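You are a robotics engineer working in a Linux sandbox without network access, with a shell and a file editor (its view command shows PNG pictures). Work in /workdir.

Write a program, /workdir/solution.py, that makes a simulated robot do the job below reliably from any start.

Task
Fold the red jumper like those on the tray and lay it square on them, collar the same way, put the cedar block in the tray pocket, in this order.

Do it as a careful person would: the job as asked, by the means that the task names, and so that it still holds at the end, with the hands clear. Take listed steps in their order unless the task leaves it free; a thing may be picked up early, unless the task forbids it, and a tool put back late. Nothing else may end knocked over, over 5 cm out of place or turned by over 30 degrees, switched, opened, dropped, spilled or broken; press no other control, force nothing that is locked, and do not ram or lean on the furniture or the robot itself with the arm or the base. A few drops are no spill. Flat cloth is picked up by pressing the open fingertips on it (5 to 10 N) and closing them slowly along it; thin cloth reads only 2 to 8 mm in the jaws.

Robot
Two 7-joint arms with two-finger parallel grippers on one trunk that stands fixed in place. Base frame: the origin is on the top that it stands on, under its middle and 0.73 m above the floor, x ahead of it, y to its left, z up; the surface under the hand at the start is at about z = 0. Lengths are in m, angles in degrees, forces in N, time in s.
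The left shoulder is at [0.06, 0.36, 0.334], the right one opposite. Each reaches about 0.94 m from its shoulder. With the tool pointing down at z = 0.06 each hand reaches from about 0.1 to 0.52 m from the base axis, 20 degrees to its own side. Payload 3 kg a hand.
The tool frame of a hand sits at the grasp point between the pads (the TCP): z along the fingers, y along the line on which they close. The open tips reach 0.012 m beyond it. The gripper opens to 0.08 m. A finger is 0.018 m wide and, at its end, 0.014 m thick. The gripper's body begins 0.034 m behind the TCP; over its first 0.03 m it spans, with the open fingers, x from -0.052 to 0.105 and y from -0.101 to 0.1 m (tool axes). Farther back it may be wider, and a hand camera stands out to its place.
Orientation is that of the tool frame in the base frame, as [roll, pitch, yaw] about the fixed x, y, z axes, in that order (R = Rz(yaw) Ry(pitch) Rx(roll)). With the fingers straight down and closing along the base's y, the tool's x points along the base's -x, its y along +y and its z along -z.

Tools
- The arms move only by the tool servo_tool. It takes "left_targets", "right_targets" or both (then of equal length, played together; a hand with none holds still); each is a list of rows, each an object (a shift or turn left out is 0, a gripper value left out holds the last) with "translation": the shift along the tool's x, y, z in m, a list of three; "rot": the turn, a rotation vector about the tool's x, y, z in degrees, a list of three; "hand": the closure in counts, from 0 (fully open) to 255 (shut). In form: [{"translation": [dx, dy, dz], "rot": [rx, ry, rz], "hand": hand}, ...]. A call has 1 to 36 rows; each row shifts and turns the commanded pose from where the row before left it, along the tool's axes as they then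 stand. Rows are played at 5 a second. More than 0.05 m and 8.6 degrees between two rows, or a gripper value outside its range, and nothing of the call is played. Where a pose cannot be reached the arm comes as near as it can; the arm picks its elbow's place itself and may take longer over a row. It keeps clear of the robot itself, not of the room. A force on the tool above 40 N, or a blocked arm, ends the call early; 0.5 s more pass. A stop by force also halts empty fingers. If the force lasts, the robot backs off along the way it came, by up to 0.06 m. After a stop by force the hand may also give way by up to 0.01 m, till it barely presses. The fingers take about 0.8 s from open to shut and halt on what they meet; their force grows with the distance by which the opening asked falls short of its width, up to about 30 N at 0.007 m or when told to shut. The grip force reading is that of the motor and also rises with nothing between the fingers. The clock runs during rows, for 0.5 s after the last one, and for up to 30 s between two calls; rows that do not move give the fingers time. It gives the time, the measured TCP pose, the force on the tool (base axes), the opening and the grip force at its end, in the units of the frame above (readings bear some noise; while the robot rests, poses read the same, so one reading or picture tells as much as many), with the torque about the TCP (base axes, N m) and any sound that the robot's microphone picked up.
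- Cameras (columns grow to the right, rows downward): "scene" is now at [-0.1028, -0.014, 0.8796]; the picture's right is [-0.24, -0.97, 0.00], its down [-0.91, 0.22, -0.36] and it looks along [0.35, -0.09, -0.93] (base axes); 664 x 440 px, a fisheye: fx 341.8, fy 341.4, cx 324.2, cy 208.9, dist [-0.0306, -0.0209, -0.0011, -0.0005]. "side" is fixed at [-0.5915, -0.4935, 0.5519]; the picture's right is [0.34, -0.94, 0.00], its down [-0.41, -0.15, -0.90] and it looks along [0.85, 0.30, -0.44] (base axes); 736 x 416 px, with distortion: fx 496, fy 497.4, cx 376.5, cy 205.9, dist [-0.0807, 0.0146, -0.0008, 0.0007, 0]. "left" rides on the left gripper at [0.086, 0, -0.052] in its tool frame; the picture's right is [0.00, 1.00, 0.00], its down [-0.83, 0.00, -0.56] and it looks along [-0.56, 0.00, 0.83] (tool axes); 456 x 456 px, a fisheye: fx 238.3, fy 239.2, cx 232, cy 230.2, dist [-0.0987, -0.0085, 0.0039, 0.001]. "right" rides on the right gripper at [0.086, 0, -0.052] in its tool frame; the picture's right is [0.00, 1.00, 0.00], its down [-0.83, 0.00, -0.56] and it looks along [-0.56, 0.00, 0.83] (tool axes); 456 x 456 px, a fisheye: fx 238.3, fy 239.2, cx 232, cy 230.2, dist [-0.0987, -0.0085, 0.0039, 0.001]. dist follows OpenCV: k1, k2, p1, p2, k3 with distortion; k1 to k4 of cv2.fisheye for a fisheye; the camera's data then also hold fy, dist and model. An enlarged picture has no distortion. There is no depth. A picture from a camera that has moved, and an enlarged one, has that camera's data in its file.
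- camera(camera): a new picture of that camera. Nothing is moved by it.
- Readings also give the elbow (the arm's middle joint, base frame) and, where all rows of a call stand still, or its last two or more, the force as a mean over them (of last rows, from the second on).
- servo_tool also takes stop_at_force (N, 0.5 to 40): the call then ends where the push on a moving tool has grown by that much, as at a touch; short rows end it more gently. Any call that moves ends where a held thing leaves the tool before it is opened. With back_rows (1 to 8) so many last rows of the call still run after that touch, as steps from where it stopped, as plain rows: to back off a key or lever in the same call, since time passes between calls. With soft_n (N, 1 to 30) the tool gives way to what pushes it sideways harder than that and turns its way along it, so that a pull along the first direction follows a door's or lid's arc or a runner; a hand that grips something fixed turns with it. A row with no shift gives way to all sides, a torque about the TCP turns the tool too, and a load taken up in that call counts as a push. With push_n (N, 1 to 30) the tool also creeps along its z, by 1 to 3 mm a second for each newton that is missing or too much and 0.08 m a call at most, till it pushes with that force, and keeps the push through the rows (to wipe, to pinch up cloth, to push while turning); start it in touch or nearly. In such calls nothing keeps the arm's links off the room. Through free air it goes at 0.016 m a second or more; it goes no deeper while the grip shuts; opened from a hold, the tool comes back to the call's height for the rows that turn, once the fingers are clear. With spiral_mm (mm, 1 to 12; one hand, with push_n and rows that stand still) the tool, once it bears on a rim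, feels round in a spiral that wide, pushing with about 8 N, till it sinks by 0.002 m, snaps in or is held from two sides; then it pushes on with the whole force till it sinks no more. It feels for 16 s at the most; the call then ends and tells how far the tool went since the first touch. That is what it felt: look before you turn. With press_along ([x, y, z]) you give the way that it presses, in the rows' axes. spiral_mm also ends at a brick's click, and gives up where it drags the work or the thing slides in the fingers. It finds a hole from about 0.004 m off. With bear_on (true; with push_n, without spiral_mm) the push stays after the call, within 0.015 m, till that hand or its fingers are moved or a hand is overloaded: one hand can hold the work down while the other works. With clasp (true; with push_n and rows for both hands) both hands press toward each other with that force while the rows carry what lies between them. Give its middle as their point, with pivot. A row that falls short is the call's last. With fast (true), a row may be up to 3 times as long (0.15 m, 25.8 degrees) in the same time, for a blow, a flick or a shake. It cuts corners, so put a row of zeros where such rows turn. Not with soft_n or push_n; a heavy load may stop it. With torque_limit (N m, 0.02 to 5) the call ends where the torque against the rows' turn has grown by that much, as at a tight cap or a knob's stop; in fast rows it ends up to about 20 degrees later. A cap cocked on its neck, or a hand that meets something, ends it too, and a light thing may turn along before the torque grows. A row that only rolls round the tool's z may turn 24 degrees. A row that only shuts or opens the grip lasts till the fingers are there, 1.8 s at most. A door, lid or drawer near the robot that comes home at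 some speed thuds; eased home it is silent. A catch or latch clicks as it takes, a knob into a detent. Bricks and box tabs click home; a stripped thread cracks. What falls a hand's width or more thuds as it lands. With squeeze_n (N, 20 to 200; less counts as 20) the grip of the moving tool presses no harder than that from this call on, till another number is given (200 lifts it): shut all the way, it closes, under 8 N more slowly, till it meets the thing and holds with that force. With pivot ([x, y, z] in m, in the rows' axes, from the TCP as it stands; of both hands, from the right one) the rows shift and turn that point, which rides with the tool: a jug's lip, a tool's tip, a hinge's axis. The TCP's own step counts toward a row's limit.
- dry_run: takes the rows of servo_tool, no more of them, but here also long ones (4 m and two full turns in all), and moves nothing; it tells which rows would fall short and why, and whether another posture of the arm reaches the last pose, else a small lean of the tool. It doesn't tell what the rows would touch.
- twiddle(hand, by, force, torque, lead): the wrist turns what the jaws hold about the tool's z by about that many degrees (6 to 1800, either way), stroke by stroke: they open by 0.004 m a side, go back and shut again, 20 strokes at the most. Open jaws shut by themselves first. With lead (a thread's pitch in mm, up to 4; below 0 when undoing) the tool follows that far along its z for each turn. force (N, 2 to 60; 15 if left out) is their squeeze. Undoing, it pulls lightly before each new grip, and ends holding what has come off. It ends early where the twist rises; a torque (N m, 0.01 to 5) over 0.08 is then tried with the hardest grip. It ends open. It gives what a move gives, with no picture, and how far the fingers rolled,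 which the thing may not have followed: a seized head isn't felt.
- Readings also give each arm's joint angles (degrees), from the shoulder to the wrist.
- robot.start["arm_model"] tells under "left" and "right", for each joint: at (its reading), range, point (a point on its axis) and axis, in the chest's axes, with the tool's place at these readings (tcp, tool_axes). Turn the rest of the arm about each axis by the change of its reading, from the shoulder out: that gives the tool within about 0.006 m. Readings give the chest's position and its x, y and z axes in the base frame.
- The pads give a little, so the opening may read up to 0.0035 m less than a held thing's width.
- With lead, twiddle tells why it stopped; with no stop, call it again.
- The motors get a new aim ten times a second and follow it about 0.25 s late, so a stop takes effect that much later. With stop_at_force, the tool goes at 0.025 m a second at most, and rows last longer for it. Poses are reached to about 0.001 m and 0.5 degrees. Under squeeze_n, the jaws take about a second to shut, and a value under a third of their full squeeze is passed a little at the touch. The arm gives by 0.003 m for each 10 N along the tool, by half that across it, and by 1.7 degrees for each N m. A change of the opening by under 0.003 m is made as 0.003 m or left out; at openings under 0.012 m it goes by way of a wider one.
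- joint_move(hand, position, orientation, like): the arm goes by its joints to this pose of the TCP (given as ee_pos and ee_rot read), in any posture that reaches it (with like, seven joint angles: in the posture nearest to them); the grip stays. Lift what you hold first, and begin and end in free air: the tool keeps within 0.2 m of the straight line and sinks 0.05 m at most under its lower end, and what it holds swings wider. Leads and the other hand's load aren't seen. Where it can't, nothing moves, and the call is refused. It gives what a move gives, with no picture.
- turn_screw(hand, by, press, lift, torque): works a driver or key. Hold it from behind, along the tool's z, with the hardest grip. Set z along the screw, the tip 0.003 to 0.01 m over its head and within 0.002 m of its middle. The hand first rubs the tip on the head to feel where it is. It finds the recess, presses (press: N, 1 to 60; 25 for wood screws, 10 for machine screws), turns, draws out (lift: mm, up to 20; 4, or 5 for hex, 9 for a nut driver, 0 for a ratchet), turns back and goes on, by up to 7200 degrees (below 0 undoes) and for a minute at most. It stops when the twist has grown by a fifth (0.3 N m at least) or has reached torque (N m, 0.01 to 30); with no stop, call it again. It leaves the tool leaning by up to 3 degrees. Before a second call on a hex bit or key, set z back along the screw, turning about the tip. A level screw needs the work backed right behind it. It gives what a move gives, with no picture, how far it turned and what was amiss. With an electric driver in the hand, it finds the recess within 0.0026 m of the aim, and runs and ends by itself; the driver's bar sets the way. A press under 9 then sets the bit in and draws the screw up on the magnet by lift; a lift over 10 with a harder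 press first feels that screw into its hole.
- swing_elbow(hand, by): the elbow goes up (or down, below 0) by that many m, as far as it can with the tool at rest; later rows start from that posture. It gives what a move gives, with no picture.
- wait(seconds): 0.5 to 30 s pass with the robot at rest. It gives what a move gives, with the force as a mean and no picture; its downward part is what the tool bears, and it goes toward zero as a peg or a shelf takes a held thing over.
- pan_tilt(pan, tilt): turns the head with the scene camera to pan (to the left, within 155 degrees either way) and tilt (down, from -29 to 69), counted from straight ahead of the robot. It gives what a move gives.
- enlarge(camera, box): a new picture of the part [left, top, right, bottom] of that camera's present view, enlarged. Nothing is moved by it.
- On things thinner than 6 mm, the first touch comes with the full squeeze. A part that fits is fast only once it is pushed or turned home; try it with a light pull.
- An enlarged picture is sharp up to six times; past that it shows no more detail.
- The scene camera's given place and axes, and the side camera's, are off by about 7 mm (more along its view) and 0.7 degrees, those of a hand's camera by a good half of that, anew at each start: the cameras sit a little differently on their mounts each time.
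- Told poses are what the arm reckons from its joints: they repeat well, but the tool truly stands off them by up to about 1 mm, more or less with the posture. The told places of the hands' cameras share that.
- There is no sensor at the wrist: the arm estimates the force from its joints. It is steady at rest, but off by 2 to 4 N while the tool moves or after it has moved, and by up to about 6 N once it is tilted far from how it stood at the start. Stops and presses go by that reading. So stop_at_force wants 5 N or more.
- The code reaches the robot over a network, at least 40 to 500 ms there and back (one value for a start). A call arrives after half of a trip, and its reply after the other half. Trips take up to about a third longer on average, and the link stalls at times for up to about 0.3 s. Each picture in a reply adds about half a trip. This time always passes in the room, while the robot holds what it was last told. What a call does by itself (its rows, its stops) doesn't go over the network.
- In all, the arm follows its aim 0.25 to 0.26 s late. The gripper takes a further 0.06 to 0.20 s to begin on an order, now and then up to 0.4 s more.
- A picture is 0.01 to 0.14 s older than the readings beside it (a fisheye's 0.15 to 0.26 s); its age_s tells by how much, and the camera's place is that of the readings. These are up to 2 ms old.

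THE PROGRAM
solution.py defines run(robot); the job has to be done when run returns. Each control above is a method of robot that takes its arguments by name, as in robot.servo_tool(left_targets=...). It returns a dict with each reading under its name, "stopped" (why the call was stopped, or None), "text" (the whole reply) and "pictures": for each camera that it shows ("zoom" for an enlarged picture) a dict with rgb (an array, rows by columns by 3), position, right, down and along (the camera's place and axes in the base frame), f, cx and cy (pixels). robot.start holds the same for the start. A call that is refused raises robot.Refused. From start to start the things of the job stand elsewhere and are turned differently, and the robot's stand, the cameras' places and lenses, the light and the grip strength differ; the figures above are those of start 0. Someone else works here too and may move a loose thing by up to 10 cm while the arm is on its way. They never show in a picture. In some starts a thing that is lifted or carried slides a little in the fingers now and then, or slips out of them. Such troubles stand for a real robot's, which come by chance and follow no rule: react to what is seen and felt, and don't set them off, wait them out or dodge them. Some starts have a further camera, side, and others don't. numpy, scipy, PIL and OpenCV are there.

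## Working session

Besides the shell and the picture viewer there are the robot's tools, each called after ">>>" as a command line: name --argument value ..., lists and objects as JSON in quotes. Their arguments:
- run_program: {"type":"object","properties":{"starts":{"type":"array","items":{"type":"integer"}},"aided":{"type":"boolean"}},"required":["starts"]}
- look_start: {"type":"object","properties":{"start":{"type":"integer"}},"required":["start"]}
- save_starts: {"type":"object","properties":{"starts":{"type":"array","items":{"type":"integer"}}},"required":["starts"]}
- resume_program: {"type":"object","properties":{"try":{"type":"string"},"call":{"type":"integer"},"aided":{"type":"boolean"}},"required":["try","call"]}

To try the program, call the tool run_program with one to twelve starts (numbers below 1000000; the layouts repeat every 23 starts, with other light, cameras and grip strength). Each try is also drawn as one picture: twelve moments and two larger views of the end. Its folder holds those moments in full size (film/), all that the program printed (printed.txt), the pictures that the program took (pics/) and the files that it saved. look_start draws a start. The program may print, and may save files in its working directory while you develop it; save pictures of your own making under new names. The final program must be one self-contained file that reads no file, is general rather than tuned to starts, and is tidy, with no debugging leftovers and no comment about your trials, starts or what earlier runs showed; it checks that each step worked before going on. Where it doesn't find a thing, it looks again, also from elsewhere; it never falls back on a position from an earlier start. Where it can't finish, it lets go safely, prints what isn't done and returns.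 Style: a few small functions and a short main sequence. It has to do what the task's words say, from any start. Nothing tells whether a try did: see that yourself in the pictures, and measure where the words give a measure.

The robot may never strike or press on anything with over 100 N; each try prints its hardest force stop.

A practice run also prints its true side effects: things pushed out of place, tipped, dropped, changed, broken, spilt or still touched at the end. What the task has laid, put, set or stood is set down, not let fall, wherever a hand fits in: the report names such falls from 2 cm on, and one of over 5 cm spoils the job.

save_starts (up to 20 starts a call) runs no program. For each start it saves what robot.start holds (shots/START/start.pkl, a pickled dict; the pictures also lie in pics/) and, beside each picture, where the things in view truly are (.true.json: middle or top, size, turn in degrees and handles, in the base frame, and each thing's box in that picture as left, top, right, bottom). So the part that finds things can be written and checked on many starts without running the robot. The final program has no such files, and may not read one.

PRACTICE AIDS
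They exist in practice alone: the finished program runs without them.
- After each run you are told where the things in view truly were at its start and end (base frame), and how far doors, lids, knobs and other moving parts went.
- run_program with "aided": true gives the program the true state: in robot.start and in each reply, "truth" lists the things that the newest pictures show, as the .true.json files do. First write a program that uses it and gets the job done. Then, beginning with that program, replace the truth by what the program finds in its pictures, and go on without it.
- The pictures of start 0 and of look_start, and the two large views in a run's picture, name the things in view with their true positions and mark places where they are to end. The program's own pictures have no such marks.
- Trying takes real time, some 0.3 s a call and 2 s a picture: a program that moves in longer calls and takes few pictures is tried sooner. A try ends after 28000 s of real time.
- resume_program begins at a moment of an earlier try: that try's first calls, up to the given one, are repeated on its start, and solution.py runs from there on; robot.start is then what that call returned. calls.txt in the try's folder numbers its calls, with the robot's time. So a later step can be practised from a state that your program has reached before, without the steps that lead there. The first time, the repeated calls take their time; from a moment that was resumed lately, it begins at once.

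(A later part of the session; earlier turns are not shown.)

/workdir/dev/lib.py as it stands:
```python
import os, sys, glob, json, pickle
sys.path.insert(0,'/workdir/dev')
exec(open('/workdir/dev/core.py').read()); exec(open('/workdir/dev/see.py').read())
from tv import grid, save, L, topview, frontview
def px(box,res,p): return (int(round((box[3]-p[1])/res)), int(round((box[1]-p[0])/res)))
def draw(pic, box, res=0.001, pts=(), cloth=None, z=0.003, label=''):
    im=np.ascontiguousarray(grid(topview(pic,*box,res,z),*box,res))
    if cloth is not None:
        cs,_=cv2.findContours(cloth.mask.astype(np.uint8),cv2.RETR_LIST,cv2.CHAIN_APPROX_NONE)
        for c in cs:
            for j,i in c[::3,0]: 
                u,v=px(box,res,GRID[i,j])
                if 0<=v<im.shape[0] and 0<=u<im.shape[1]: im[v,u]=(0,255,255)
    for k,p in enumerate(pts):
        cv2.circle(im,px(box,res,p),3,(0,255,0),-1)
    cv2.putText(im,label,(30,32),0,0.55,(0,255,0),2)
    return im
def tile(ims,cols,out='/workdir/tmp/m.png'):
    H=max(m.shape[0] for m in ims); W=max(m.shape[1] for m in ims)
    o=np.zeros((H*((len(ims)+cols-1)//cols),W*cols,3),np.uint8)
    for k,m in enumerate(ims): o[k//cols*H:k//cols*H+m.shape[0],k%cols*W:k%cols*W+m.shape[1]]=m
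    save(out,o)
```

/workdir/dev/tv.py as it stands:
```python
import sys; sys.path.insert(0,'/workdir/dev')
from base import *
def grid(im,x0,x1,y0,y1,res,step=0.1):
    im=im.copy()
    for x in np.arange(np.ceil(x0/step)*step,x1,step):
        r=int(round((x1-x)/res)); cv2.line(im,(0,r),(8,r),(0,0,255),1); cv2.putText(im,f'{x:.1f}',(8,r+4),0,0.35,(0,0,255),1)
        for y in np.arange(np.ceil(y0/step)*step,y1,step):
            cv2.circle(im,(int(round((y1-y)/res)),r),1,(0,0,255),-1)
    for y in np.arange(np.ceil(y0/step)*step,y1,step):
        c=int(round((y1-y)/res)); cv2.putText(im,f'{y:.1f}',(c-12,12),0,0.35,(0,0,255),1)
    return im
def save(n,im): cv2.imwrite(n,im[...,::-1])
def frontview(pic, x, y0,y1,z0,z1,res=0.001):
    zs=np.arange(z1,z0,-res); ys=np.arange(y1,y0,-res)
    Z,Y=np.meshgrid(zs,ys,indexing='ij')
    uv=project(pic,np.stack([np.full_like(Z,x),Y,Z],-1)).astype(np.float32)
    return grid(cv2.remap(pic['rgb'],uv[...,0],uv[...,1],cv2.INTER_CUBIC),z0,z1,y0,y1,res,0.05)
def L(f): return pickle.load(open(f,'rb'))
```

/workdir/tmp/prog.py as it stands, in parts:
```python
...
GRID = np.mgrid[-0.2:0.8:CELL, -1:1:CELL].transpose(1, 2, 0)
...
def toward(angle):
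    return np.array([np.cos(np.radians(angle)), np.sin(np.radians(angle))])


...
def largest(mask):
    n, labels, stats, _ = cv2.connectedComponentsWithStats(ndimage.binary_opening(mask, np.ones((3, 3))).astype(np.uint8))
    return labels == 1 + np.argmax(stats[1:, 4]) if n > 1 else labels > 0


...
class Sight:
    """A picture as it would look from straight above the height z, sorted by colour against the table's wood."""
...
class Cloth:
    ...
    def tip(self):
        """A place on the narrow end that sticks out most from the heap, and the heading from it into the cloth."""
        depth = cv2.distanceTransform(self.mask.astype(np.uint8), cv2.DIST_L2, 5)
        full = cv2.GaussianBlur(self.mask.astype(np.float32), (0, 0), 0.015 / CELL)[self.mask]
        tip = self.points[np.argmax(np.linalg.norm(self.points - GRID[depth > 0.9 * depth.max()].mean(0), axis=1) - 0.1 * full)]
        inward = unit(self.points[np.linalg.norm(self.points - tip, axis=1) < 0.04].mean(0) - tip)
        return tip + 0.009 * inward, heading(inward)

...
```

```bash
        on_tray = (np.abs(self.tray.of(xy) - (0, TRAY_LENGTH / 2 - POCKET_IN)) < np.array([TRAY_WIDTH, TRAY_LENGTH]) / 2 + 0.01).all(-1)
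        return np.where(self.on_pile(xy, 0.01), PILE_TOP, POCKET_RIM * on_tray)


def search(b, hand, xy, find, height=0.42, lean=20):
    """Look down at a place, and from round about it if need be, till find() makes sense of a picture."""
    b.go(FAR if hand == NEAR else NEAR, HOME[FAR if hand == NEAR else NEAR])
    for left, shift in zip((3, 2, 1, 0), ((0, 0), (0.08, 0.05), (0, -0.2), (0, 0.2))):
        b.go(hand, view(np.add(xy, shift), height, 0 if hand == NEAR else 90, lean))
        try:
            return find(b.snap(hand))
        except Trouble:
            log('NOT FOUND', traceback.format_exc()[-200:])  #dbg
            if not left:
                raise
E
cat > fin/c_job.py <<'E'


def pinch(b, spots, width, floor=0.0, rows=6):
    """Press the open fingertips on the cloth and close them along it."""
    for hand, p in spots.items():
        b.go(hand, p + 0.09 * UP)
    if DRY:  #dbg
        b.move({h: [p + UP * (0.07 if p[1] > 0.45 and p[0] < 0.42 else 0.01)] for h, p in spots.items()}, opening=width)  #dbg
        return b.fingers(list(spots), 0)  #dbg
    for again in (0, 1):
        b.move({h: [p] for h, p in spots.items()}, opening=width)
        b.play({h: [{"translation": [0, 0, 0]}] * (rows + 3 * again) for h in spots}, push_n=7)
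        bare = {h: b.at(h)[2] < floor + 0.0138 - 0.0008 * again for h in spots}
        closing = [{"hand": counts(width * part)} for part in (0.6, 0.3, 0)]
        if not b.play({h: [{"translation": [0, 0, -0.003 * bare[h]]}] + closing for h in spots}):
            b.fingers(list(spots), 0)
        spots = {h: p for h, p in spots.items() if not b.has_cloth(h)}
        if not spots:
            return
        log('MISSED', list(spots))  #dbg
        b.move({h: [p + 0.03 * UP] for h, p in spots.items()}, opening=width)
    raise Trouble("the fingers didn't catch the cloth")


def pair(b, middle, z, half, side, liked=(0, 0), yaws=None):
    """Poses of both hands at either side of a place, with one lean that is in reach of both."""
    leans = np.mgrid[-55:56:2.5, -40:41:2.5].reshape(2, -1).T
    if DRY: z = max(z, 0.09)  #dbg
    yaws = yaws or {h: heading(side) - 180 * (h == NEAR) for h in HANDS}
    poses = {h: pose(middle + SIDE[h] * half * side, z, yaws[h], -10 * SIDE[h] * side) for h in HANDS}
    cost = np.linalg.norm(leans - liked, axis=1) + 1e4 * sum(b.strain(h, p, leans + p[4:]) for h, p in poses.items())
    return {h: p + np.r_[0, 0, 0, 0, leans[np.argmin(cost)]] for h, p in poses.items()}


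def hanging_place(table):
    return np.array([min(0.44, table.edge - 0.06), np.clip(table.rim + 0.18, 0.2, 0.33)])


def take_end(b, near, way=None):
    """Pinch an end of the jumper with the near hand; tells by how much the hand is turned from the sleeve's way."""
    b.tag = 'heap'  #dbg
    cloth = search(b, NEAR, near, lambda pic: Cloth(pic, 0.005), 0.45)
    if way is None and np.ptp(cloth.points[:, 1]) > 0.45:
        way = (0, 1)
    xy, inward = cloth.tip() if way is None else cloth.cuff(way)
    floor = float(b.ground(xy) == PILE_TOP) * PILE_TOP
    pinch(b, {NEAR: b.stance(NEAR, xy, floor + 0.019, inward)}, 0.045, floor)
    log('end', xy, inward, b.aim[NEAR][3])  #dbg
    return b.aim[NEAR][3] - inward


def hang(b, table, yaw):
    """Lift the jumper till it hangs free from the near hand, and tell how far down it reaches."""
    (x, y), here = hanging_place(table), b.aim[NEAR]
    first = np.clip(here[3], -130, 140)
    b.go(FAR, pose((x - 0.03, y - 0.36), 0.36, 85, (0, 35)))
    b.move({NEAR: [pose(0.8 * here[:2] + 0.2 * np.array([x, 0.52]), max(here[2], 0.25), first),
                   pose((x + 0.04, 0.52), 0.62, (yaw + first) / 2), pose((x, y - 0.02), HANG_HEIGHT, yaw)]}, rest=3)
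    if DRY: return 0.74  #dbg
    expect(b.has_cloth(NEAR), "the jumper slipped out")
    b.tag = 'hang'  #dbg
    pic = b.snap(FAR)
    sight, camera = Sight(pic, 0), pic["position"]
    shadow = sight.distance[largest(sight.red)].min(initial=np.inf)
    length = HANG_HEIGHT - camera[2] * (1 - np.linalg.norm(b.at(NEAR)[:2] - camera[:2]) / shadow)
    log('hang', length, 'yaw', yaw)  #dbg
    if b.truth(): log('neck off', wrap(heading(b.truth()['neck'][:2] - b.at(NEAR)[:2]) - (-10 if table.ahead > 0 else 190)), 'true', HANG_HEIGHT - b.truth()['own_corners'][:2, 2].min())  #dbg
    return length


def hang_by_cuff(b, table, yaw):
    """Hang the jumper by the very end of the sleeve that is held; its lowest end is taken in turn till that is so."""
    x, y = hanging_place(table)
    for swaps in range(5):
        length = hang(b, table, yaw)
        if length > CUFF_TO_CUFF and swaps % 2 == 0:
            return
        b.move({NEAR: [pose((x, y), length + 0.02, yaw), pose((x, y + 0.4), max(length - 0.38, 0.06), yaw), pose((x, y + 0.42), 0.06, yaw)]})
        b.let_go([NEAR])
        take_end(b, (x - 0.04, y + 0.1), (0, -1))
    raise Trouble("no cuff was found")


def spread(b, table):
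    """Take the other cuff too, stretch the jumper and lay it down doubled; the near hand keeps its hold."""
    (x, y), yaw = hanging_place(table), b.aim[NEAR][3]
    b.move({NEAR: [pose((x + 0.02, y + 0.41), 0.42, yaw)]}, speed=0.2)
    b.go(FAR, view((x - 0.02, y - 0.08), 0.3, 90, 5))
    b.tag = 'trail'  #dbg
    if DRY: xy, inward = np.array([x, y - 0.03]), 90  #dbg
    else:  #dbg
      \xy, inward = Cloth(b.snap(FAR), 0.008).cuff((0, -1))
    log('cuff', xy, inward)  #dbg
    pinch(b, {FAR: b.stance(FAR, xy, 0.019, inward, [0])}, 0.05)
    middle = max(table.rim + 0.2, 0.38 if table.ahead > 0 else 0.2)
    first, last = (0.24, table.edge - 0.08) if table.ahead > 0 else (table.edge + 0.08, table.edge - 0.24)

    def both(part, z, half, lean=0):
        xy = {h: np.array([first + part * (last - first), middle + SIDE[h] * half]) for h in HANDS}
        if DRY: z = max(z, 0.09)  #dbg
        return {h: pose(xy[h], max(z, table.ground(xy[h]) + 0.04), yaw if h == NEAR else 90, (lean, 10 * (h == FAR))) for h in HANDS}
    b.move({NEAR: [pose((x, y + 0.41), 0.42, yaw), pose((x - 0.02, middle + 0.31), 0.4, yaw)],
            FAR: [pose((x, y - 0.1), 0.25, 90, (0, 15)), pose((x - 0.02, middle - 0.31), 0.4, 90, (0, 20))]})
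    b.together(both(0, 0.34, 0.315))
    b.tr()  #dbg
    b.feel(both(0, 0.34, 0.385), 0.015)
    half = (b.at(NEAR)[1] - b.at(FAR)[1]) / 2 - 0.006
    log('taut', half); b.tr(); b.shot('T', [first, middle, 0.22])  #dbg
    if DRY: half = 0.35  #dbg
    else:  #dbg
      \expect(all(map(b.has_cloth, HANDS)), "a cuff slipped out")
    lean = 30 * (table.ahead > 0)
    b.together(both(0.07, 0.25, half), both(0.7, 0.105, half, 0.6 * lean), both(1, 0.045, half, lean), speed=0.15)
    b.tr()  #dbg
    down, pile = both(0.87, 0.025, half - 0.008), table.pile()
    if table.on_pile(down[FAR][:2], 0.05):
        down[FAR][:3] = (*pile.at(*np.clip(pile.of(down[FAR][:2]), -0.045, 0.045)), PILE_TOP + 0.04)
    b.together({h: p - 0.015 * UP for h, p in down.items()}, speed=0.12)
    b.let_go([FAR], 0.035)
    return Frame((last - 0.04 * table.ahead, middle), (-table.ahead, 0))


def lay_out(b, table):
    """Get the jumper to lie flat and doubled, sleeves out, with its lower half on top."""
    yaw = (95 if table.ahead > 0 else -103) + take_end(b, (0.25, 0.6))
    if WRONG: yaw += 180  #dbg
    for turn in (0, 180, 40, 220, -40, 140):
        try:
            hang_by_cuff(b, table, np.clip(wrap(yaw + turn + 19) - 19, -130, 92))
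            f = spread(b, table)
            b.go(FAR, view(f.at(-0.13, 0.09), 0.34, 90, 0))
            b.tag = 'Tlay'  #dbg
            if DRY: b.let_go([NEAR], 0.035); return f, 0.2, 0.25  #dbg
            cloth = Cloth(b.snap(FAR))
            f, lengths, hem = cloth.body(f)
            creases = cloth.creases(f, 0.1, lengths.min() - 0.04)
            log('Tlay', f.origin, 'turn', f.turn, 'lengths', lengths, 'hem', hem, 'creases', float(creases), 'neck', f.of(b.truth()['neck'][:2]) if b.truth() else ''); b.shot('Tzoom', [*f.at(0, 0.1), 0], 0.17, FAR)  #dbg
            expect(lengths.min() > 0.175 and np.ptp(lengths) < 0.012 and 0.235 < hem < 0.285, "the jumper didn't lie flat")
            if b.truth(): expect(b.truth()['neck'][2] < 0.0028, 'neck on top (truth)')  #dbg
            b.let_go([NEAR], 0.035)
            return f, lengths.mean(), hem
        except Trouble as trouble:
            log('TROUBLE', traceback.format_exc()[-300:])  #dbg
            if not b.has_cloth(NEAR):
                raise
            print(f"Hanging the jumper up again: {trouble}")
            if b.width(FAR) < 0.02:
                b.let_go([FAR])
    raise Trouble("the jumper wouldn't lie flat")


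def level_hem(b, f, length, hem):
    """Lift the hem and lay it just short of the collar, so that the body is folded in half."""
    half = hem / 2 - 0.017
    spots = {NEAR: b.stance(NEAR, f.at(half, length - 0.012), 0.019, f.turn - 90, (0, 180)),
             FAR: b.stance(FAR, f.at(-half, length - 0.012), 0.019, f.turn + 90, [0])}
    spots[FAR][4:] = 12 * toward(spots[FAR][3])
    b.go(FAR, spots[FAR] + 0.09 * UP)
    pinch(b, spots, 0.044)

    def both(v, z):
        return pair(b, b.inside(f.at(0, v)), z, half + 0.002, f.side, yaws={h: spots[h][3] for h in HANDS})
    b.together(both(0.11, 0.14), both(0.03, 0.19), both(-0.02, 0.205), both(-0.06, 0.145), speed=0.13)
    b.tr(); b.shot('open', [*f.at(0, 0.07), 0], 0.22)  #dbg
    b.together(both(0.025, 0.125), both(0.085, 0.07), both(0.108, 0.026), speed=0.13)
    b.let_go(HANDS)
    b.tag = 'hem'  #dbg
    if DRY: search(b, NEAR, f.at(0, 0.06), Cloth); return Frame(f.at(0, -0.03), f.along), 0.17, None  #dbg
    cloth = search(b, NEAR, f.at(0, 0.06), Cloth)
    f, lengths, hem = cloth.body(f)
    log('hem', f.origin, 'turn', f.turn, 'lengths', lengths, 'hem', hem, 'creases', float(cloth.creases(f, 0.09, 0.12)), 'neck', f.of(b.truth()['neck'][:2]) if b.truth() else '', 'caps', f.of(b.truth()['own_corners'][2:, :2]).ravel() if b.truth() else '')  #dbg
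    expect(0.14 < lengths.mean() < 0.195 and np.ptp(lengths) < 0.02, "the body isn't folded in half")
    return f, lengths.mean(), cloth


def fold_sleeve(b, table, f, cloth, s):
    """Draw a sleeve across the body, which turns that side in with it, and leave its cuff beside the collar."""
    if DRY: xy, inward, floor = (table.pile().at(0.03, 0.04), 90, PILE_TOP) if s < 0 and table.ahead < 0 else (f.at(s * 0.33, 0.03), -90 * s, 0)  #dbg
    else:  #dbg
      \(xy, inward), floor = Cloth(cloth.pic, PILE_TOP + 0.008).cuff(s * f.side), PILE_TOP
      \if not table.on_pile(xy, 0.015):
      \    (xy, inward), floor = Cloth(cloth.pic, 0.008).cuff(s * f.side), 0.0
    hand, other = (FAR, NEAR) if s < 0 and table.ahead < 0 else (NEAR, FAR)
    log('cuff', hand, xy, f.of(xy), inward, floor)  #dbg
    b.go(other, HOME[other])
    liked = inward + wrap((90 if s < 0 else -90 * table.ahead) - inward + 90) // 180 * 180
    pinch(b, {hand: b.stance(hand, xy, floor + 0.019, wrap(liked), [0])}, 0.05, floor)
    if b.truth(): b.tr()  #dbg
    yaw = b.aim[hand][3]
    turn = np.clip(yaw + 120 * s * table.ahead, *((-180, 85) if hand == NEAR else (-40, 250))) - yaw

    def at(u, v, z, part):
        xy = b.inside(f.at(s * u, v))
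        cramped = (xy[1] > 0.1 and xy[0] < 0.3) * min(1, z / 0.15 + 0.7 * (v < 0))
        if DRY: z = max(z, 0.09)  #dbg
        p = b.eased(hand, pose(xy, z, yaw + part * turn, (cramped * (-35 if hand == FAR else -50), 0)))
        p[:3] -= 0.012 * rotation(p)[:, 2]
        return p
    b.move({hand: [at(0.26, -0.015, 0.13, 0.25), at(0.1, -0.025, 0.205, 0.55), at(-0.065, -0.03, 0.18, 0.7)]}, speed=0.15)
    b.tr(); b.shot('peel', [*f.at(0, 0.07), 0], 0.22)  #dbg
    b.move({hand: [at(-0.095, 0.03, 0.11, 0.8), at(-0.08, 0.1, 0.06, 1), at(-0.06, 0.135, 0.022, 1)]}, speed=0.12)
    b.tr()  #dbg
    if not DRY:  #dbg
      \expect(b.has_cloth(hand), "a cuff slipped out")
    b.let_go([hand])


def lay_on_pile(b, table, f, length):
    """Take the bundle by its collar end with both hands and turn it over onto the pile."""
    b.tag = 'two'  #dbg
    cloth = search(b, NEAR, f.at(0, 0.09), lambda pic: Cloth(pic, 0.012))
    if DRY: sides, top = np.array([-0.09, 0.09]), 0.175  #dbg
    else:  #dbg
      \u, v = f.of(cloth.points).T
      \sides = span(u[(v > 0.07) & (v < 0.12)])
      \top = min(np.mean([span(v[np.abs(u - at) < 0.015])[1] for at in (-0.06, 0.06)]), length + 0.008)
      \log('package', top, sides, np.ptp(sides), 'ends', span(u[v < 0.04]), span(u[v > 0.12]), 'v', span(v))  #dbg
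    half, bite = 0.07, 0.07
    bite = (0.07, 0.055)[K % 2]  #dbg
    free = top + 0.003 - bite
    spots = {h: b.stance(h, f.at(sides.mean() + SIDE[h] * half, free + bite / 2), 0.028, f.turn - 90 * SIDE[h], [0]) for h in HANDS}
    for h in HANDS:
        spots[h][4:] += -10 * SIDE[h] * f.side - 8 * f.along
    pinch(b, spots, bite, rows=10)
    b.together(*[pair(b, f.at(sides.mean(), free + v), z, half, f.side) for v, z in ((0.005, 0.1), (-0.035, 0.2), (-0.015, 0.27))], speed=0.13)
    b.tr(); b.shot('carry', camera='side')  #dbg
    pile = table.pile()

    def at(v, z, lean):
        xy = pile.at(0, v)
        return pair(b, xy, PILE_TOP + z, half, pile.side, -pile.along * max(lean, min((0.22 - xy[0]) * 400, 45)))
    end = free - top / 2 + 0.003
    b.together(at(0.04 * table.ahead - 0.04, 0.21, 15), at(-0.095, free + 0.04, 25), speed=0.15, rest=2)
    b.tr(); b.shot('over', camera='side'); b.shot('overscene', [*pile.origin, 0.1], 0.17)  #dbg
    b.together(at(-0.095, free + 0.008, 25), at(-0.06, free, 25), at(end - 0.025, 0.072, 25), at(end, 0.043, 25), speed=0.1)
    b.tr(); b.shot('down', camera='side')  #dbg
    b.fingers(HANDS, 0.035)
    b.shot('opened', camera='side')  #dbg
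    b.together(at(end + 0.01, 0.052, 20), at(end + 0.07, 0.05, 10), at(end + 0.08, 0.14, 10), speed=0.1)
    b.move({h: [pose((0.36, pile.origin[1] + 0.2 * SIDE[h]), 0.26, -70 * SIDE[h])] for h in HANDS})


def check_pile(b, table):
    """See that the jumper has the pile's size and lies square on it."""
    b.tag = 'final'  #dbg
    table.tray, cloth = search(b, FAR, (max(table.pile().origin[0], 0.25), table.pile().origin[1]), lambda pic: (find_tray(pic), Cloth(pic, PILE_TOP + 0.012)))
    edges = np.array([span(c) for c in table.pile().of(cloth.points).T])
    off = edges - np.outer(table.size / 2, (-1, 1))
    fill = len(cloth.points) * CELL ** 2 / np.ptp(edges, axis=1).prod()
    log('FINAL size', np.ptp(edges, axis=1), 'pile', table.size, 'off', off.ravel(), 'fill', fill, 'truth', table.pile().of(b.truth()['corners'][:, :2]).ravel() if b.truth() else ''); b.shot('finalzoom', [*table.pile().origin, 0.07], 0.14, FAR); b.shot('end', camera='side')  #dbg


def put_jumper(b, table):
    f, length, hem = lay_out(b, table)
    f, length, cloth = level_hem(b, f, length, hem)
    for s in (-1, 1):
        fold_sleeve(b, table, f, cloth, s)
    lay_on_pile(b, table, f, length)
    check_pile(b, table)


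def grip_block(b, hand, p, width, shift=0.0):
    """Lower the open fingers round the block, after a last look at it from close by."""
    b.move({hand: [p + 0.09 * UP]}, opening=0.08)
    b.tag = 'block'  #dbg
    xy, _ = find_block(b.snap(hand))
    if b.truth('cedar block'): log('block true', b.truth('cedar block')['centre'], b.truth('cedar block')['yaw'])  #dbg
    expect(np.linalg.norm(xy - p[:2]) < 0.025, "the block isn't where it was")
    for aside in (0, 0.006, -0.006):
        p[:2] = xy + aside * toward(p[3] + 90)
        b.move({hand: [p + 0.024 * UP]})
        if b.feel({hand: p}):
            b.fingers([hand], 0)
            return expect(width - 0.014 < b.width(hand) < width + 0.004, "the fingers missed the block")
        b.move({hand: [b.aim[hand] + 0.015 * UP]})
    raise Trouble("the fingers landed on the block")


def set_block(b, hand, p, height):
    """Carry the block over to a pose at this height, lower it till it stands, and let go."""
    b.move({hand: [b.aim[hand] + (height - b.aim[hand][2]) * UP, p + (height - p[2]) * UP, p + 0.035 * UP]}, speed=0.18)
    expect(b.width(hand) > 0.015, "the block slipped out")
    b.feel({hand: p - 0.002 * UP})
    expect(b.at(hand)[2] < p[2] + 0.006, "the block didn't come down all the way")
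    b.let_go([hand], min(b.width(hand) + 0.025, 0.08))


def shift_block(b, near, spot, hands):
    """Take the block by its sides, with whichever hand gets at it, and set it down at a spot."""
    b.tag = 'blockview'  #dbg
    xy, angle = search(b, FAR, near, find_block)
    for hand in hands:
        other = FAR if hand == NEAR else NEAR
        b.go(other, HOME[other])
        b.go(hand, pose((0.3, max(xy[1], -0.3)), 0.22, -70 * SIDE[hand]))
        yaws = sorted((angle + turn + flip for turn in (0, 25, -25) for flip in (-180, 0, 180)), key=lambda y: abs(y - b.aim[hand][3]) + 4 * abs(wrap(2 * (y - angle))))
        for yaw, lean in [(y, lean) for y in yaws if abs(y - b.aim[hand][3]) < 135 for lean in (0, -20, -35)]:
            p = b.eased(hand, pose(xy, 0.018, yaw, lean * toward(yaw)))
            log('try', hand, p.round(2))  #dbg
            if b.reaches(hand, [p + 0.16 * UP, p]):
                b.move({hand: [p + 0.16 * UP]})
                grip_block(b, hand, p, BLOCK[1])
                p = b.measured(hand)
                yaw = -70 * SIDE[hand]
                lean = Rot.from_euler("z", yaw - p[3], degrees=True).apply([*p[4:], 0])
                return set_block(b, hand, pose(spot, p[2], yaw, lean), 0.1)
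    raise Trouble("no hand gets at the block")


def pocket_block(b, table, spot):
    """Take the block by its ends and set it down in the tray's pocket."""
    b.tag = 'blockview'  #dbg
    yaw = heading(table.tray.along)
    yaw -= 360 * (yaw > 90)
    xy, angle = search(b, NEAR, spot, find_block, 0.25)
    p = pose(xy, 0.018, yaw + (angle - yaw) % 180 - 90)
    b.go(NEAR, p + 0.09 * UP)
    grip_block(b, NEAR, p, BLOCK[0])
    b.move({NEAR: [b.aim[NEAR] + 0.1 * UP]})
    for u in (0, 0.04, -0.04):
        q = pose(table.tray.at(u, 0), 0.018 + POCKET_FLOOR, yaw)
        if b.reaches(NEAR, [q + 0.14 * UP, q]):
            return set_block(b, NEAR, q, 0.16)
    raise Trouble("the pocket is out of reach")


def jumper_side(b):
    """1 if the jumper lies to the robot's left, -1 if to its right."""
    for camera in ("left", "right"):
        try:
            return int(np.sign(Cloth(b.robot.start["pictures"][camera]).points[:, 1].mean()))
        except Trouble:
            pass
    try:
        return int(np.sign(search(b, NEAR, (0.3, 0.55), Cloth).points[:, 1].mean()))
    except Trouble:
        return -1


def attempt(b, times, step, *arguments):
    for left in reversed(range(times)):
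        try:
            return step(b, *arguments)
        except Trouble as trouble:
            log('TROUBLE', traceback.format_exc()[-400:])  #dbg
            for hand in HANDS:
                if b.aim[hand][2] < 0.15:
                    b.let_go([hand], 0.06)
            if not left:
                raise


def run(robot):
    b = Arms(robot)
    try:
        b.face(jumper_side(b))
        b.call('pan_tilt', pan=b.mirror[1] * 35, tilt=60); b.shot('scene'); b.tag = 'tray'  #dbg
        table, (block, _) = search(b, FAR, (0.27, 0), lambda pic: (Table(pic), find_block(pic)))
        log('table', table.edge, 'rim', table.rim, 'pile', table.pile().origin, table.pile().along, table.size)  #dbg
        b.wall, b.ground = table.edge + 0.008 if table.edge > 0.55 else np.inf, table.ground
        if block[0] > 0.12:
            park = np.array([min(table.edge - 0.06, 0.42), -0.38])
            attempt(b, 3, shift_block, (0.3, 0.08), park, [FAR])
            block = park
        if JUMPER:  #dbg
          \attempt(b, 1, put_jumper, table)
        spot = np.array([min(table.edge - 0.08, 0.42), table.rim + 0.15])
        if not BLOCKS: return  #dbg
        attempt(b, 3, shift_block, (max(block[0], 0.25), block[1] / 2), spot, [NEAR, FAR] if block[1] > 0 else [FAR])
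        attempt(b, 2, pocket_block, table, spot)
        b.tag = 'pocket'; search(b, FAR, (0.27, 0), Table if not JUMPER else find_tray)  #dbg
    except Trouble as trouble:
        log('GAVE UP', traceback.format_exc()[-600:]); b.shot('end', camera='side'); b.shot('end')  #dbg
        print(f"Not done: {trouble}")
E
cat > fin/make.py <<'E'
# make.py [final] [NAME=VALUE ...]: lines ending in #dbg are dropped for the final; a line whose indent ends in "  \" belongs to a #dbg branch above it
import sys,re
src=''.join(open(f'/workdir/fin/{n}.py').read() for n in ('a_arms','b_see','c_job'))
final='final' in sys.argv
out=[]
for l in src.split('\n'):
    m=re.match(r'^( *)  \\(.*)$',l)
    if l.rstrip().endswith('#dbg') and final: continue
    if m: l=m.group(1)+('' if final else '    ')+m.group(2)
    out.append(l)
src='\n'.join(out)
if not final:
    flags=dict(DRY='False',WRONG='False',JUMPER='True',BLOCKS='True'); flags.update(a.split('=',1) for a in sys.argv[1:] if '=' in a)
    src=src.replace("K = START // 23  #dbg","K = START // 23  #dbg\n"+'\n'.join(f'{k} = {v}' for k,v in flags.items()))
compile(src,'solution.py','exec')
open('/workdir/tmp/prog.py' if 'tmp' in sys.argv else '/workdir/solution.py','w').write(src)
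print(len(out),'lines')
E
rm fin/see.py; python3 fin/make.py tmp && cat > dev/t4.py <<'E'
exec(open('/workdir/tmp/prog.py').read())
import glob
log=lambda *a:None
L=lambda f: pickle.load(open(f,'rb'))
class R: pass
bad=0
for f in glob.glob('shots/*/start.pkl'):
    s=int(f.split('/')[1]); r=R(); r.start=L(f); b=Arms(r)
    side=jumper_side(b); ok=side==(1 if s%23 in (2,3,6,8,12,15,17,19) else -1)
    if not ok: print('side',s)
for f in sorted(glob.glob('runs/020_*/*_hang.pkl')):
    pic=L(f); sight, camera = Sight(pic, 0), pic["position"]
    shadow = sight.distance[largest(sight.red)].min(initial=np.inf); t=pic['truth']['own_corners']
    print(f, round(HANG_HEIGHT - camera[2] * (1 - np.linalg.norm(t[1,:2] - camera[:2]) / shadow),3), round(0.78-t[0,2],3))
for f in sorted(glob.glob('runs/011_*/*_tray.pkl')):
    t=Table(L(f)); print(f,round(t.edge,3),round(t.rim,3),t.spot.round(3),t.size.round(3),t.neckline,t.ahead)
for f in sorted(glob.glob('runs/0[12]*/*_heap.pkl'))[::3]:
    pic=L(f); xy,inw=Cloth(pic,0.005).tip(); t=pic.get('truth')
    if t: print(f,xy.round(3),round(inw),((xy-t['own_corners'][1,:2])*1000).round())
E
python3 dev/t4.py
```

```text
near across -96 -50 [0.] right hand would fall short: row 1, 2 (row 1: the arm would meet the robot's body; short by 0.067 m and 16.0 degrees; no clear posture reaches the last pose from here)
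near across -96 -35 [0.] right hand would fall short: row 1, 2 (row 1: the arm would meet the robot's body; short by 0.021 m and 5.0 degrees; no clear posture reaches the last pose from here; it does with the tool turned by [30.0, 3.0, 0.0] degrees about the base axes)
near across -96 -20 [0.] right hand would fall short: row 2 (row 2: the arm would meet the robot's body; short by 0.119 m and 0.0 degrees; no clear posture reaches the last pose from here; it does with the tool turned by [9.0, 11.0, -4.0] degrees about the base axes)
near across -96 0 [0.049] every row is in reach
near across -96 15 [0.068] right hand would fall short: row 1, 2 (row 1: joint 2, 4 at its end (1 is at the shoulder); short by 0.138 m and 28.0 degrees; another posture of the arm reaches the last pose)
859 linesTraceback (most recent call last):
  File "<string>", line 116, in call
AttributeError: 'R' object has no attribute 'joint_move'

During handling of the above exception, another exception occurred:

Traceback (most recent call last):
  File "/workdir/dev/t4.py", line 9, in <module>
    side=jumper_side(b); ok=side==(1 if s%23 in (2,3,6,8,12,15,17,19) else -1)
  File "<string>", line 823, in jumper_side
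  File "<string>", line 480, in search
  File "<string>", line 235, in go
  File "<string>", line 117, in call
AttributeError: 'R' object has no attribute 'Refused'
```

```bash
cd /workdir; cat > dev/t5.py <<'E'
exec(open('/workdir/tmp/prog.py').read())
import glob
L=lambda f: pickle.load(open(f,'rb'))
for f in sorted(glob.glob('shots/*/start.pkl'),key=lambda f:int(f.split('/')[1])):
    s=int(f.split('/')[1]); st=L(f); o=[]
    for c in ('left','right'):
        try: m=largest(Sight(st['pictures'][c]).red); o.append((round(m.sum()*4e-6,4), GRID[m].mean(0).round(2).tolist() if m.any() else None))
        except Trouble as e: o.append(str(e))
    print(s,o)
E
python3 dev/t5.py; sed -i 's/^    side=jumper_side.*/    continue/' dev/t4.py; python3 dev/t4.py
```

```text
0 [(np.float64(0.0), None), (np.float64(0.0128), [0.16, -0.7])]
1 [(np.float64(0.0), None), (np.float64(0.0084), [0.21, -0.72])]
2 [(np.float64(0.0268), [0.27, 0.7]), (np.float64(0.0), None)]
3 [(np.float64(0.0255), [0.29, 0.68]), (np.float64(0.0), None)]
4 [(np.float64(0.0), None), (np.float64(0.0261), [0.19, -0.63])]
5 [(np.float64(0.0), None), (np.float64(0.0083), [0.16, -0.69])]
6 [(np.float64(0.027), [0.28, 0.7]), (np.float64(0.0), None)]
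7 [(np.float64(0.0), None), (np.float64(0.014), [0.16, -0.67])]
8 [(np.float64(0.0266), [0.25, 0.59]), (np.float64(0.0), None)]
9 [(np.float64(0.0), None), (np.float64(0.0113), [0.2, -0.65])]
10 [(np.float64(0.0), None), (np.float64(0.0062), [0.18, -0.64])]
11 [(np.float64(0.0), None), (np.float64(0.0069), [0.18, -0.6])]
12 [(np.float64(0.0229), [0.23, 0.58]), (np.float64(0.0), None)]
13 [(np.float64(0.0), None), (np.float64(0.0), None)]
14 [(np.float64(0.0), None), (np.float64(0.0179), [0.17, -0.61])]
15 [(np.float64(0.0263), [0.23, 0.63]), (np.float64(0.0), None)]
16 [(np.float64(0.0), None), (np.float64(0.0193), [0.07, -0.66])]
17 [(np.float64(0.0259), [0.27, 0.6]), (np.float64(0.0013), [0.32, 0.55])]
18 [(np.float64(0.0), None), (np.float64(0.0045), [0.15, -0.71])]
19 [(np.float64(0.0263), [0.22, 0.59]), (np.float64(0.0), None)]
20 [(np.float64(0.0), None), (np.float64(0.0213), [0.18, -0.59])]
21 [(np.float64(0.0), None), (np.float64(0.0073), [0.12, -0.63])]
22 [(np.float64(0.0), None), (np.float64(0.0221), [0.14, -0.67])]
23 [(np.float64(0.0), None), (np.float64(0.0253), [0.13, -0.7])]
24 [(np.float64(0.0), None), (np.float64(0.0141), [0.19, -0.71])]
25 [(np.float64(0.0278), [0.26, 0.7]), (np.float64(0.0), None)]
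26 [(np.float64(0.0256), [0.28, 0.68]), (np.float64(0.0), None)]
27 [(np.float64(0.0), None), (np.float64(0.0212), [0.2, -0.61])]
28 [(np.float64(0.0), None), (np.float64(0.0085), [0.16, -0.68])]
29 [(np.float64(0.0249), [0.28, 0.69]), (np.float64(0.0), None)]
30 [(np.float64(0.0), None), (np.float64(0.0038), [0.16, -0.64])]
31 [(np.float64(0.026), [0.26, 0.6]), (np.float64(0.0), None)]
32 [(np.float64(0.0), None), (np.float64(0.0247), [0.17, -0.66])]
33 [(np.float64(0.0), None), (np.float64(0.0183), [0.13, -0.61])]
34 [(np.float64(0.0), None), (np.float64(0.0215), [0.15, -0.62])]
35 [(np.float64(0.0268), [0.22, 0.58]), (np.float64(0.0), None)]
36 [(np.float64(0.0), None), (np.float64(0.0014), [0.12, -0.7])]
37 [(np.float64(0.0), None), (np.float64(0.0249), [0.15, -0.6])]
38 [(np.float64(0.0276), [0.23, 0.62]), (np.float64(0.0), None)]
39 [(np.float64(0.0), None), (np.float64(0.0127), [0.08, -0.64])]
runs/020_start0/013_hang.pkl 0.628 0.65
runs/020_start0/016_hang.pkl 0.626 0.654
runs/020_start2/021_hang.pkl 0.8 0.758
runs/020_start24/013_hang.pkl 0.862 0.758
runs/020_start26/021_hang.pkl 0.82 0.759
runs/020_start33/013_hang.pkl 0.804 0.77
runs/020_start33/016_hang.pkl 0.852 0.773
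runs/020_start35/021_hang.pkl 0.633 0.764
runs/020_start5/013_hang.pkl 0.839 0.758
runs/020_start50/013_hang.pkl 0.741 0.767
runs/020_start50/016_hang.pkl 0.747 0.773
runs/020_start52/021_hang.pkl 0.798 0.754
runs/020_start61/021_hang.pkl 0.863 0.762
runs/020_start61/024_hang.pkl 0.866 0.76
runs/020_start62/013_hang.pkl 0.789 0.764
runs/020_start8/021_hang.pkl 0.828 0.763
runs/011_start0/005_tray.pkl 0.625 0.141 [0.004 0.175] [0.175 0.184] -1 1.0
runs/011_start2/005_tray.pkl 0.461 0.087 [0.005 0.169] [0.169 0.18 ] -1 -1.0
runs/011_start24/005_tray.pkl 0.632 0.019 [0.003 0.181] [0.182 0.188] -1 1.0
runs/011_start26/005_tray.pkl 0.467 0.078 [0.005 0.171] [0.171 0.181] -1 -1.0
runs/011_start30/005_tray.pkl 0.629 0.13 [0.004 0.176] [0.178 0.185] -1 1.0
runs/011_start33/005_tray.pkl 0.621 0.047 [0.004 0.175] [0.175 0.18 ] -1 1.0
runs/011_start35/005_tray.pkl 0.461 0.043 [0.004 0.176] [0.175 0.185] -1 -1.0
runs/011_start5/005_tray.pkl 0.622 0.146 [0.005 0.177] [0.179 0.185] -1 1.0
runs/011_start50/005_tray.pkl 0.634 0.052 [0.006 0.181] [0.179 0.187] -1 1.0
runs/011_start52/005_tray.pkl 0.463 0.069 [0.004 0.173] [0.174 0.185] -1 -1.0
runs/011_start55/005_tray.pkl 0.621 0.108 [0.005 0.177] [0.178 0.189] -1 1.0
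runs/011_start8/005_tray.pkl 0.417 -0.012 [0.004 0.176] [0.177 0.184] -1 -1.0
runs/010_start0/003_heap.pkl [0.203 0.788] -166 [-17.   1.]
runs/011_start0/003_heap.pkl [0.203 0.789] -162 [-17.   2.]
runs/011_start26/003_heap.pkl [0.211 0.762] -16 [ 3. -4.]
runs/011_start35/003_heap.pkl [0.12  0.613] 23 [ 6. -5.]
runs/011_start52/003_heap.pkl [0.207 0.774] -15 [ 8. -3.]
runs/012_start0/005_heap.pkl [0.203 0.786] -168 [-17.  -1.]
runs/012_start8/005_heap.pkl [0.171 0.659] -4 [ 5. -8.]
runs/013_start24/005_heap.pkl [0.261 0.745] 162 [-14.  -2.]
runs/013_start50/005_heap.pkl [0.291 0.682] -179 [-6. -1.]
runs/013_start7/005_heap.pkl [0.203 0.765] -161 [-9. -7.]
runs/013_start82/005_heap.pkl [0.135 0.697] -171 [-13.  -4.]
runs/015_start12/005_heap.pkl [0.12  0.613] 21 [ 6. -5.]
runs/015_start26/005_heap.pkl [0.211 0.761] -18 [ 3. -5.]
runs/015_start52/005_heap.pkl [0.205 0.772] -12 [ 6. -5.]
runs/016_start0/005_heap.pkl [0.203 0.788] -165 [-17.   1.]
runs/016_start26/005_heap.pkl [0.211 0.761] -17 [ 3. -5.]
runs/016_start33/005_heap.pkl [0.22  0.637] 160 [-8. -5.]
runs/016_start8/005_heap.pkl [0.171 0.659] -5 [ 5. -8.]
runs/017_start24/005_heap.pkl [0.261 0.745] 163 [-14.  -2.]
runs/017_start33/005_heap.pkl [0.22  0.637] 160 [-8. -5.]
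runs/017_start50/005_heap.pkl [0.291 0.682] -179 [-6. -1.]
runs/017_start8/005_heap.pkl [0.171 0.659] -5 [ 5. -8.]
runs/018_start18/005_heap.pkl [0.185 0.73 ] -180 [-16.  -5.]
runs/018_start8/005_heap.pkl [0.171 0.659] -4 [ 5. -8.]
runs/019_start17/005_heap.pkl [0.185 0.665] -9 [ 8. -9.]
runs/019_start62/005_heap.pkl [0.122 0.741] -158 [-1. -8.]
runs/019_start9/005_heap.pkl [0.234 0.751] -159 [-6. -5.]
runs/020_start24/005_heap.pkl [0.261 0.745] 163 [-14.  -2.]
runs/020_start35/005_heap.pkl [0.12  0.614] 23 [ 6. -4.]
runs/020_start52/005_heap.pkl [0.205 0.772] -12 [ 6. -5.]
runs/020_start8/005_heap.pkl [0.171 0.659] -5 [ 5. -8.]
```

```bash
cd /workdir; cat > dev/t6.py <<'E'
exec(open('/workdir/dev/lib.py').read())
G=dict(); exec(open('/workdir/tmp/prog.py').read(),G)
ims=[]
for s in (0,24,50,33,62,35,8,52):
    pic=L(glob.glob(f'runs/020_start{s}/*_heap.pkl')[0]); xy,inw=G['Cloth'](pic,0.005).tip(); t=pic['truth']['own_corners']
    c=xy+0.06*toward(inw)
    ims.append(draw(pic,(c[0]-0.12,c[0]+0.12,c[1]-0.12,c[1]+0.12),0.0006,z=0.005,pts=[xy,xy+0.0225*toward(inw+90),xy-0.0225*toward(inw+90),t[1,:2]],label=str(s)))
tile(ims,4)
E
python3 dev/t6.py; grep -h -A7 "^edges" runs/020_start0/log.txt | cut -c1-150;  for r in 010 011 012 013 017; do grep -m3 -E "^    T " runs/${r}_start0/log.txt | cut -c1-120 | tail -2; done
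```

```text
edges 0.622 0.878
[6] joint_move real 4 sim 10.9  
    near [0.203 0.788 0.109] [181.   0.   0.] F [-1.1, -0.8, -0.9] w 0.08 q [-41, 10, -28, 147, 12, 24, 102] elb [0.13 0.47 0.63] 
[7] servo_tool real 4 sim 12.1  
    near [0.203 0.788 0.018] [181.   0.   0.] F [-0.4, -0.3, -0.5] w 0.045 q [-51, 26, -15, 143, 30, 14, 88] elb [0.18 0.54 0.58] 
[8] servo_tool real 18 sim 13.9  
    near [0.203 0.788 0.016] [181.   0.   0.] F [-0.6, 0.7, 7.2] w 0.0452 q [-51, 27, -15, 142, 30, 14, 88] elb [0.18 0.54 0.58] 
[9] servo_tool real 36 sim 16.6  
    T [[0.121, 0.622, 0.003], [0.22, 0.787, 0.003], [0.138, 0.76, 0.035], [0.118, 0.665, 0.001]] [0.207, 0.698, 0.004] 0
    T [[0.121, 0.622, 0.003], [0.22, 0.787, 0.003], [0.138, 0.76, 0.035], [0.118, 0.665, 0.001]] [0.207, 0.698, 0.004] 0
    T [[0.424, 0.212, 0.028], [0.45, 0.206, 0.763], [0.504, 0.21, 0.519], [0.451, 0.136, 0.234]] [0.502, 0.196, 0.363] 0
    T [[0.398, 0.247, 0.004], [0.453, 0.636, 0.416], [0.494, 0.617, 0.165], [0.468, 0.39, 0.004]] [0.507, 0.548, 0.024] 
    T [[0.121, 0.622, 0.003], [0.22, 0.787, 0.003], [0.138, 0.76, 0.035], [0.118, 0.665, 0.001]] [0.207, 0.698, 0.004] 0
    T [[0.121, 0.622, 0.003], [0.22, 0.787, 0.003], [0.138, 0.76, 0.035], [0.118, 0.665, 0.001]] [0.207, 0.698, 0.004] 0
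    T [[0.415, 0.206, 0.02], [0.431, 0.205, 0.762], [0.488, 0.205, 0.512], [0.426, 0.133, 0.228]] [0.484, 0.182, 0.357] 
    T [[0.404, 0.24, 0.026], [0.429, 0.205, 0.767], [0.494, 0.208, 0.518], [0.439, 0.131, 0.234]] [0.495, 0.174, 0.363] 
    T [[0.472, 0.207, 0.119], [0.435, 0.214, 0.757], [0.484, 0.219, 0.6], [0.434, 0.143, 0.327]] [0.491, 0.145, 0.456] 0
    T [[0.472, 0.211, 0.123], [0.431, 0.211, 0.759], [0.478, 0.233, 0.602], [0.444, 0.156, 0.33]] [0.503, 0.165, 0.458] 
```

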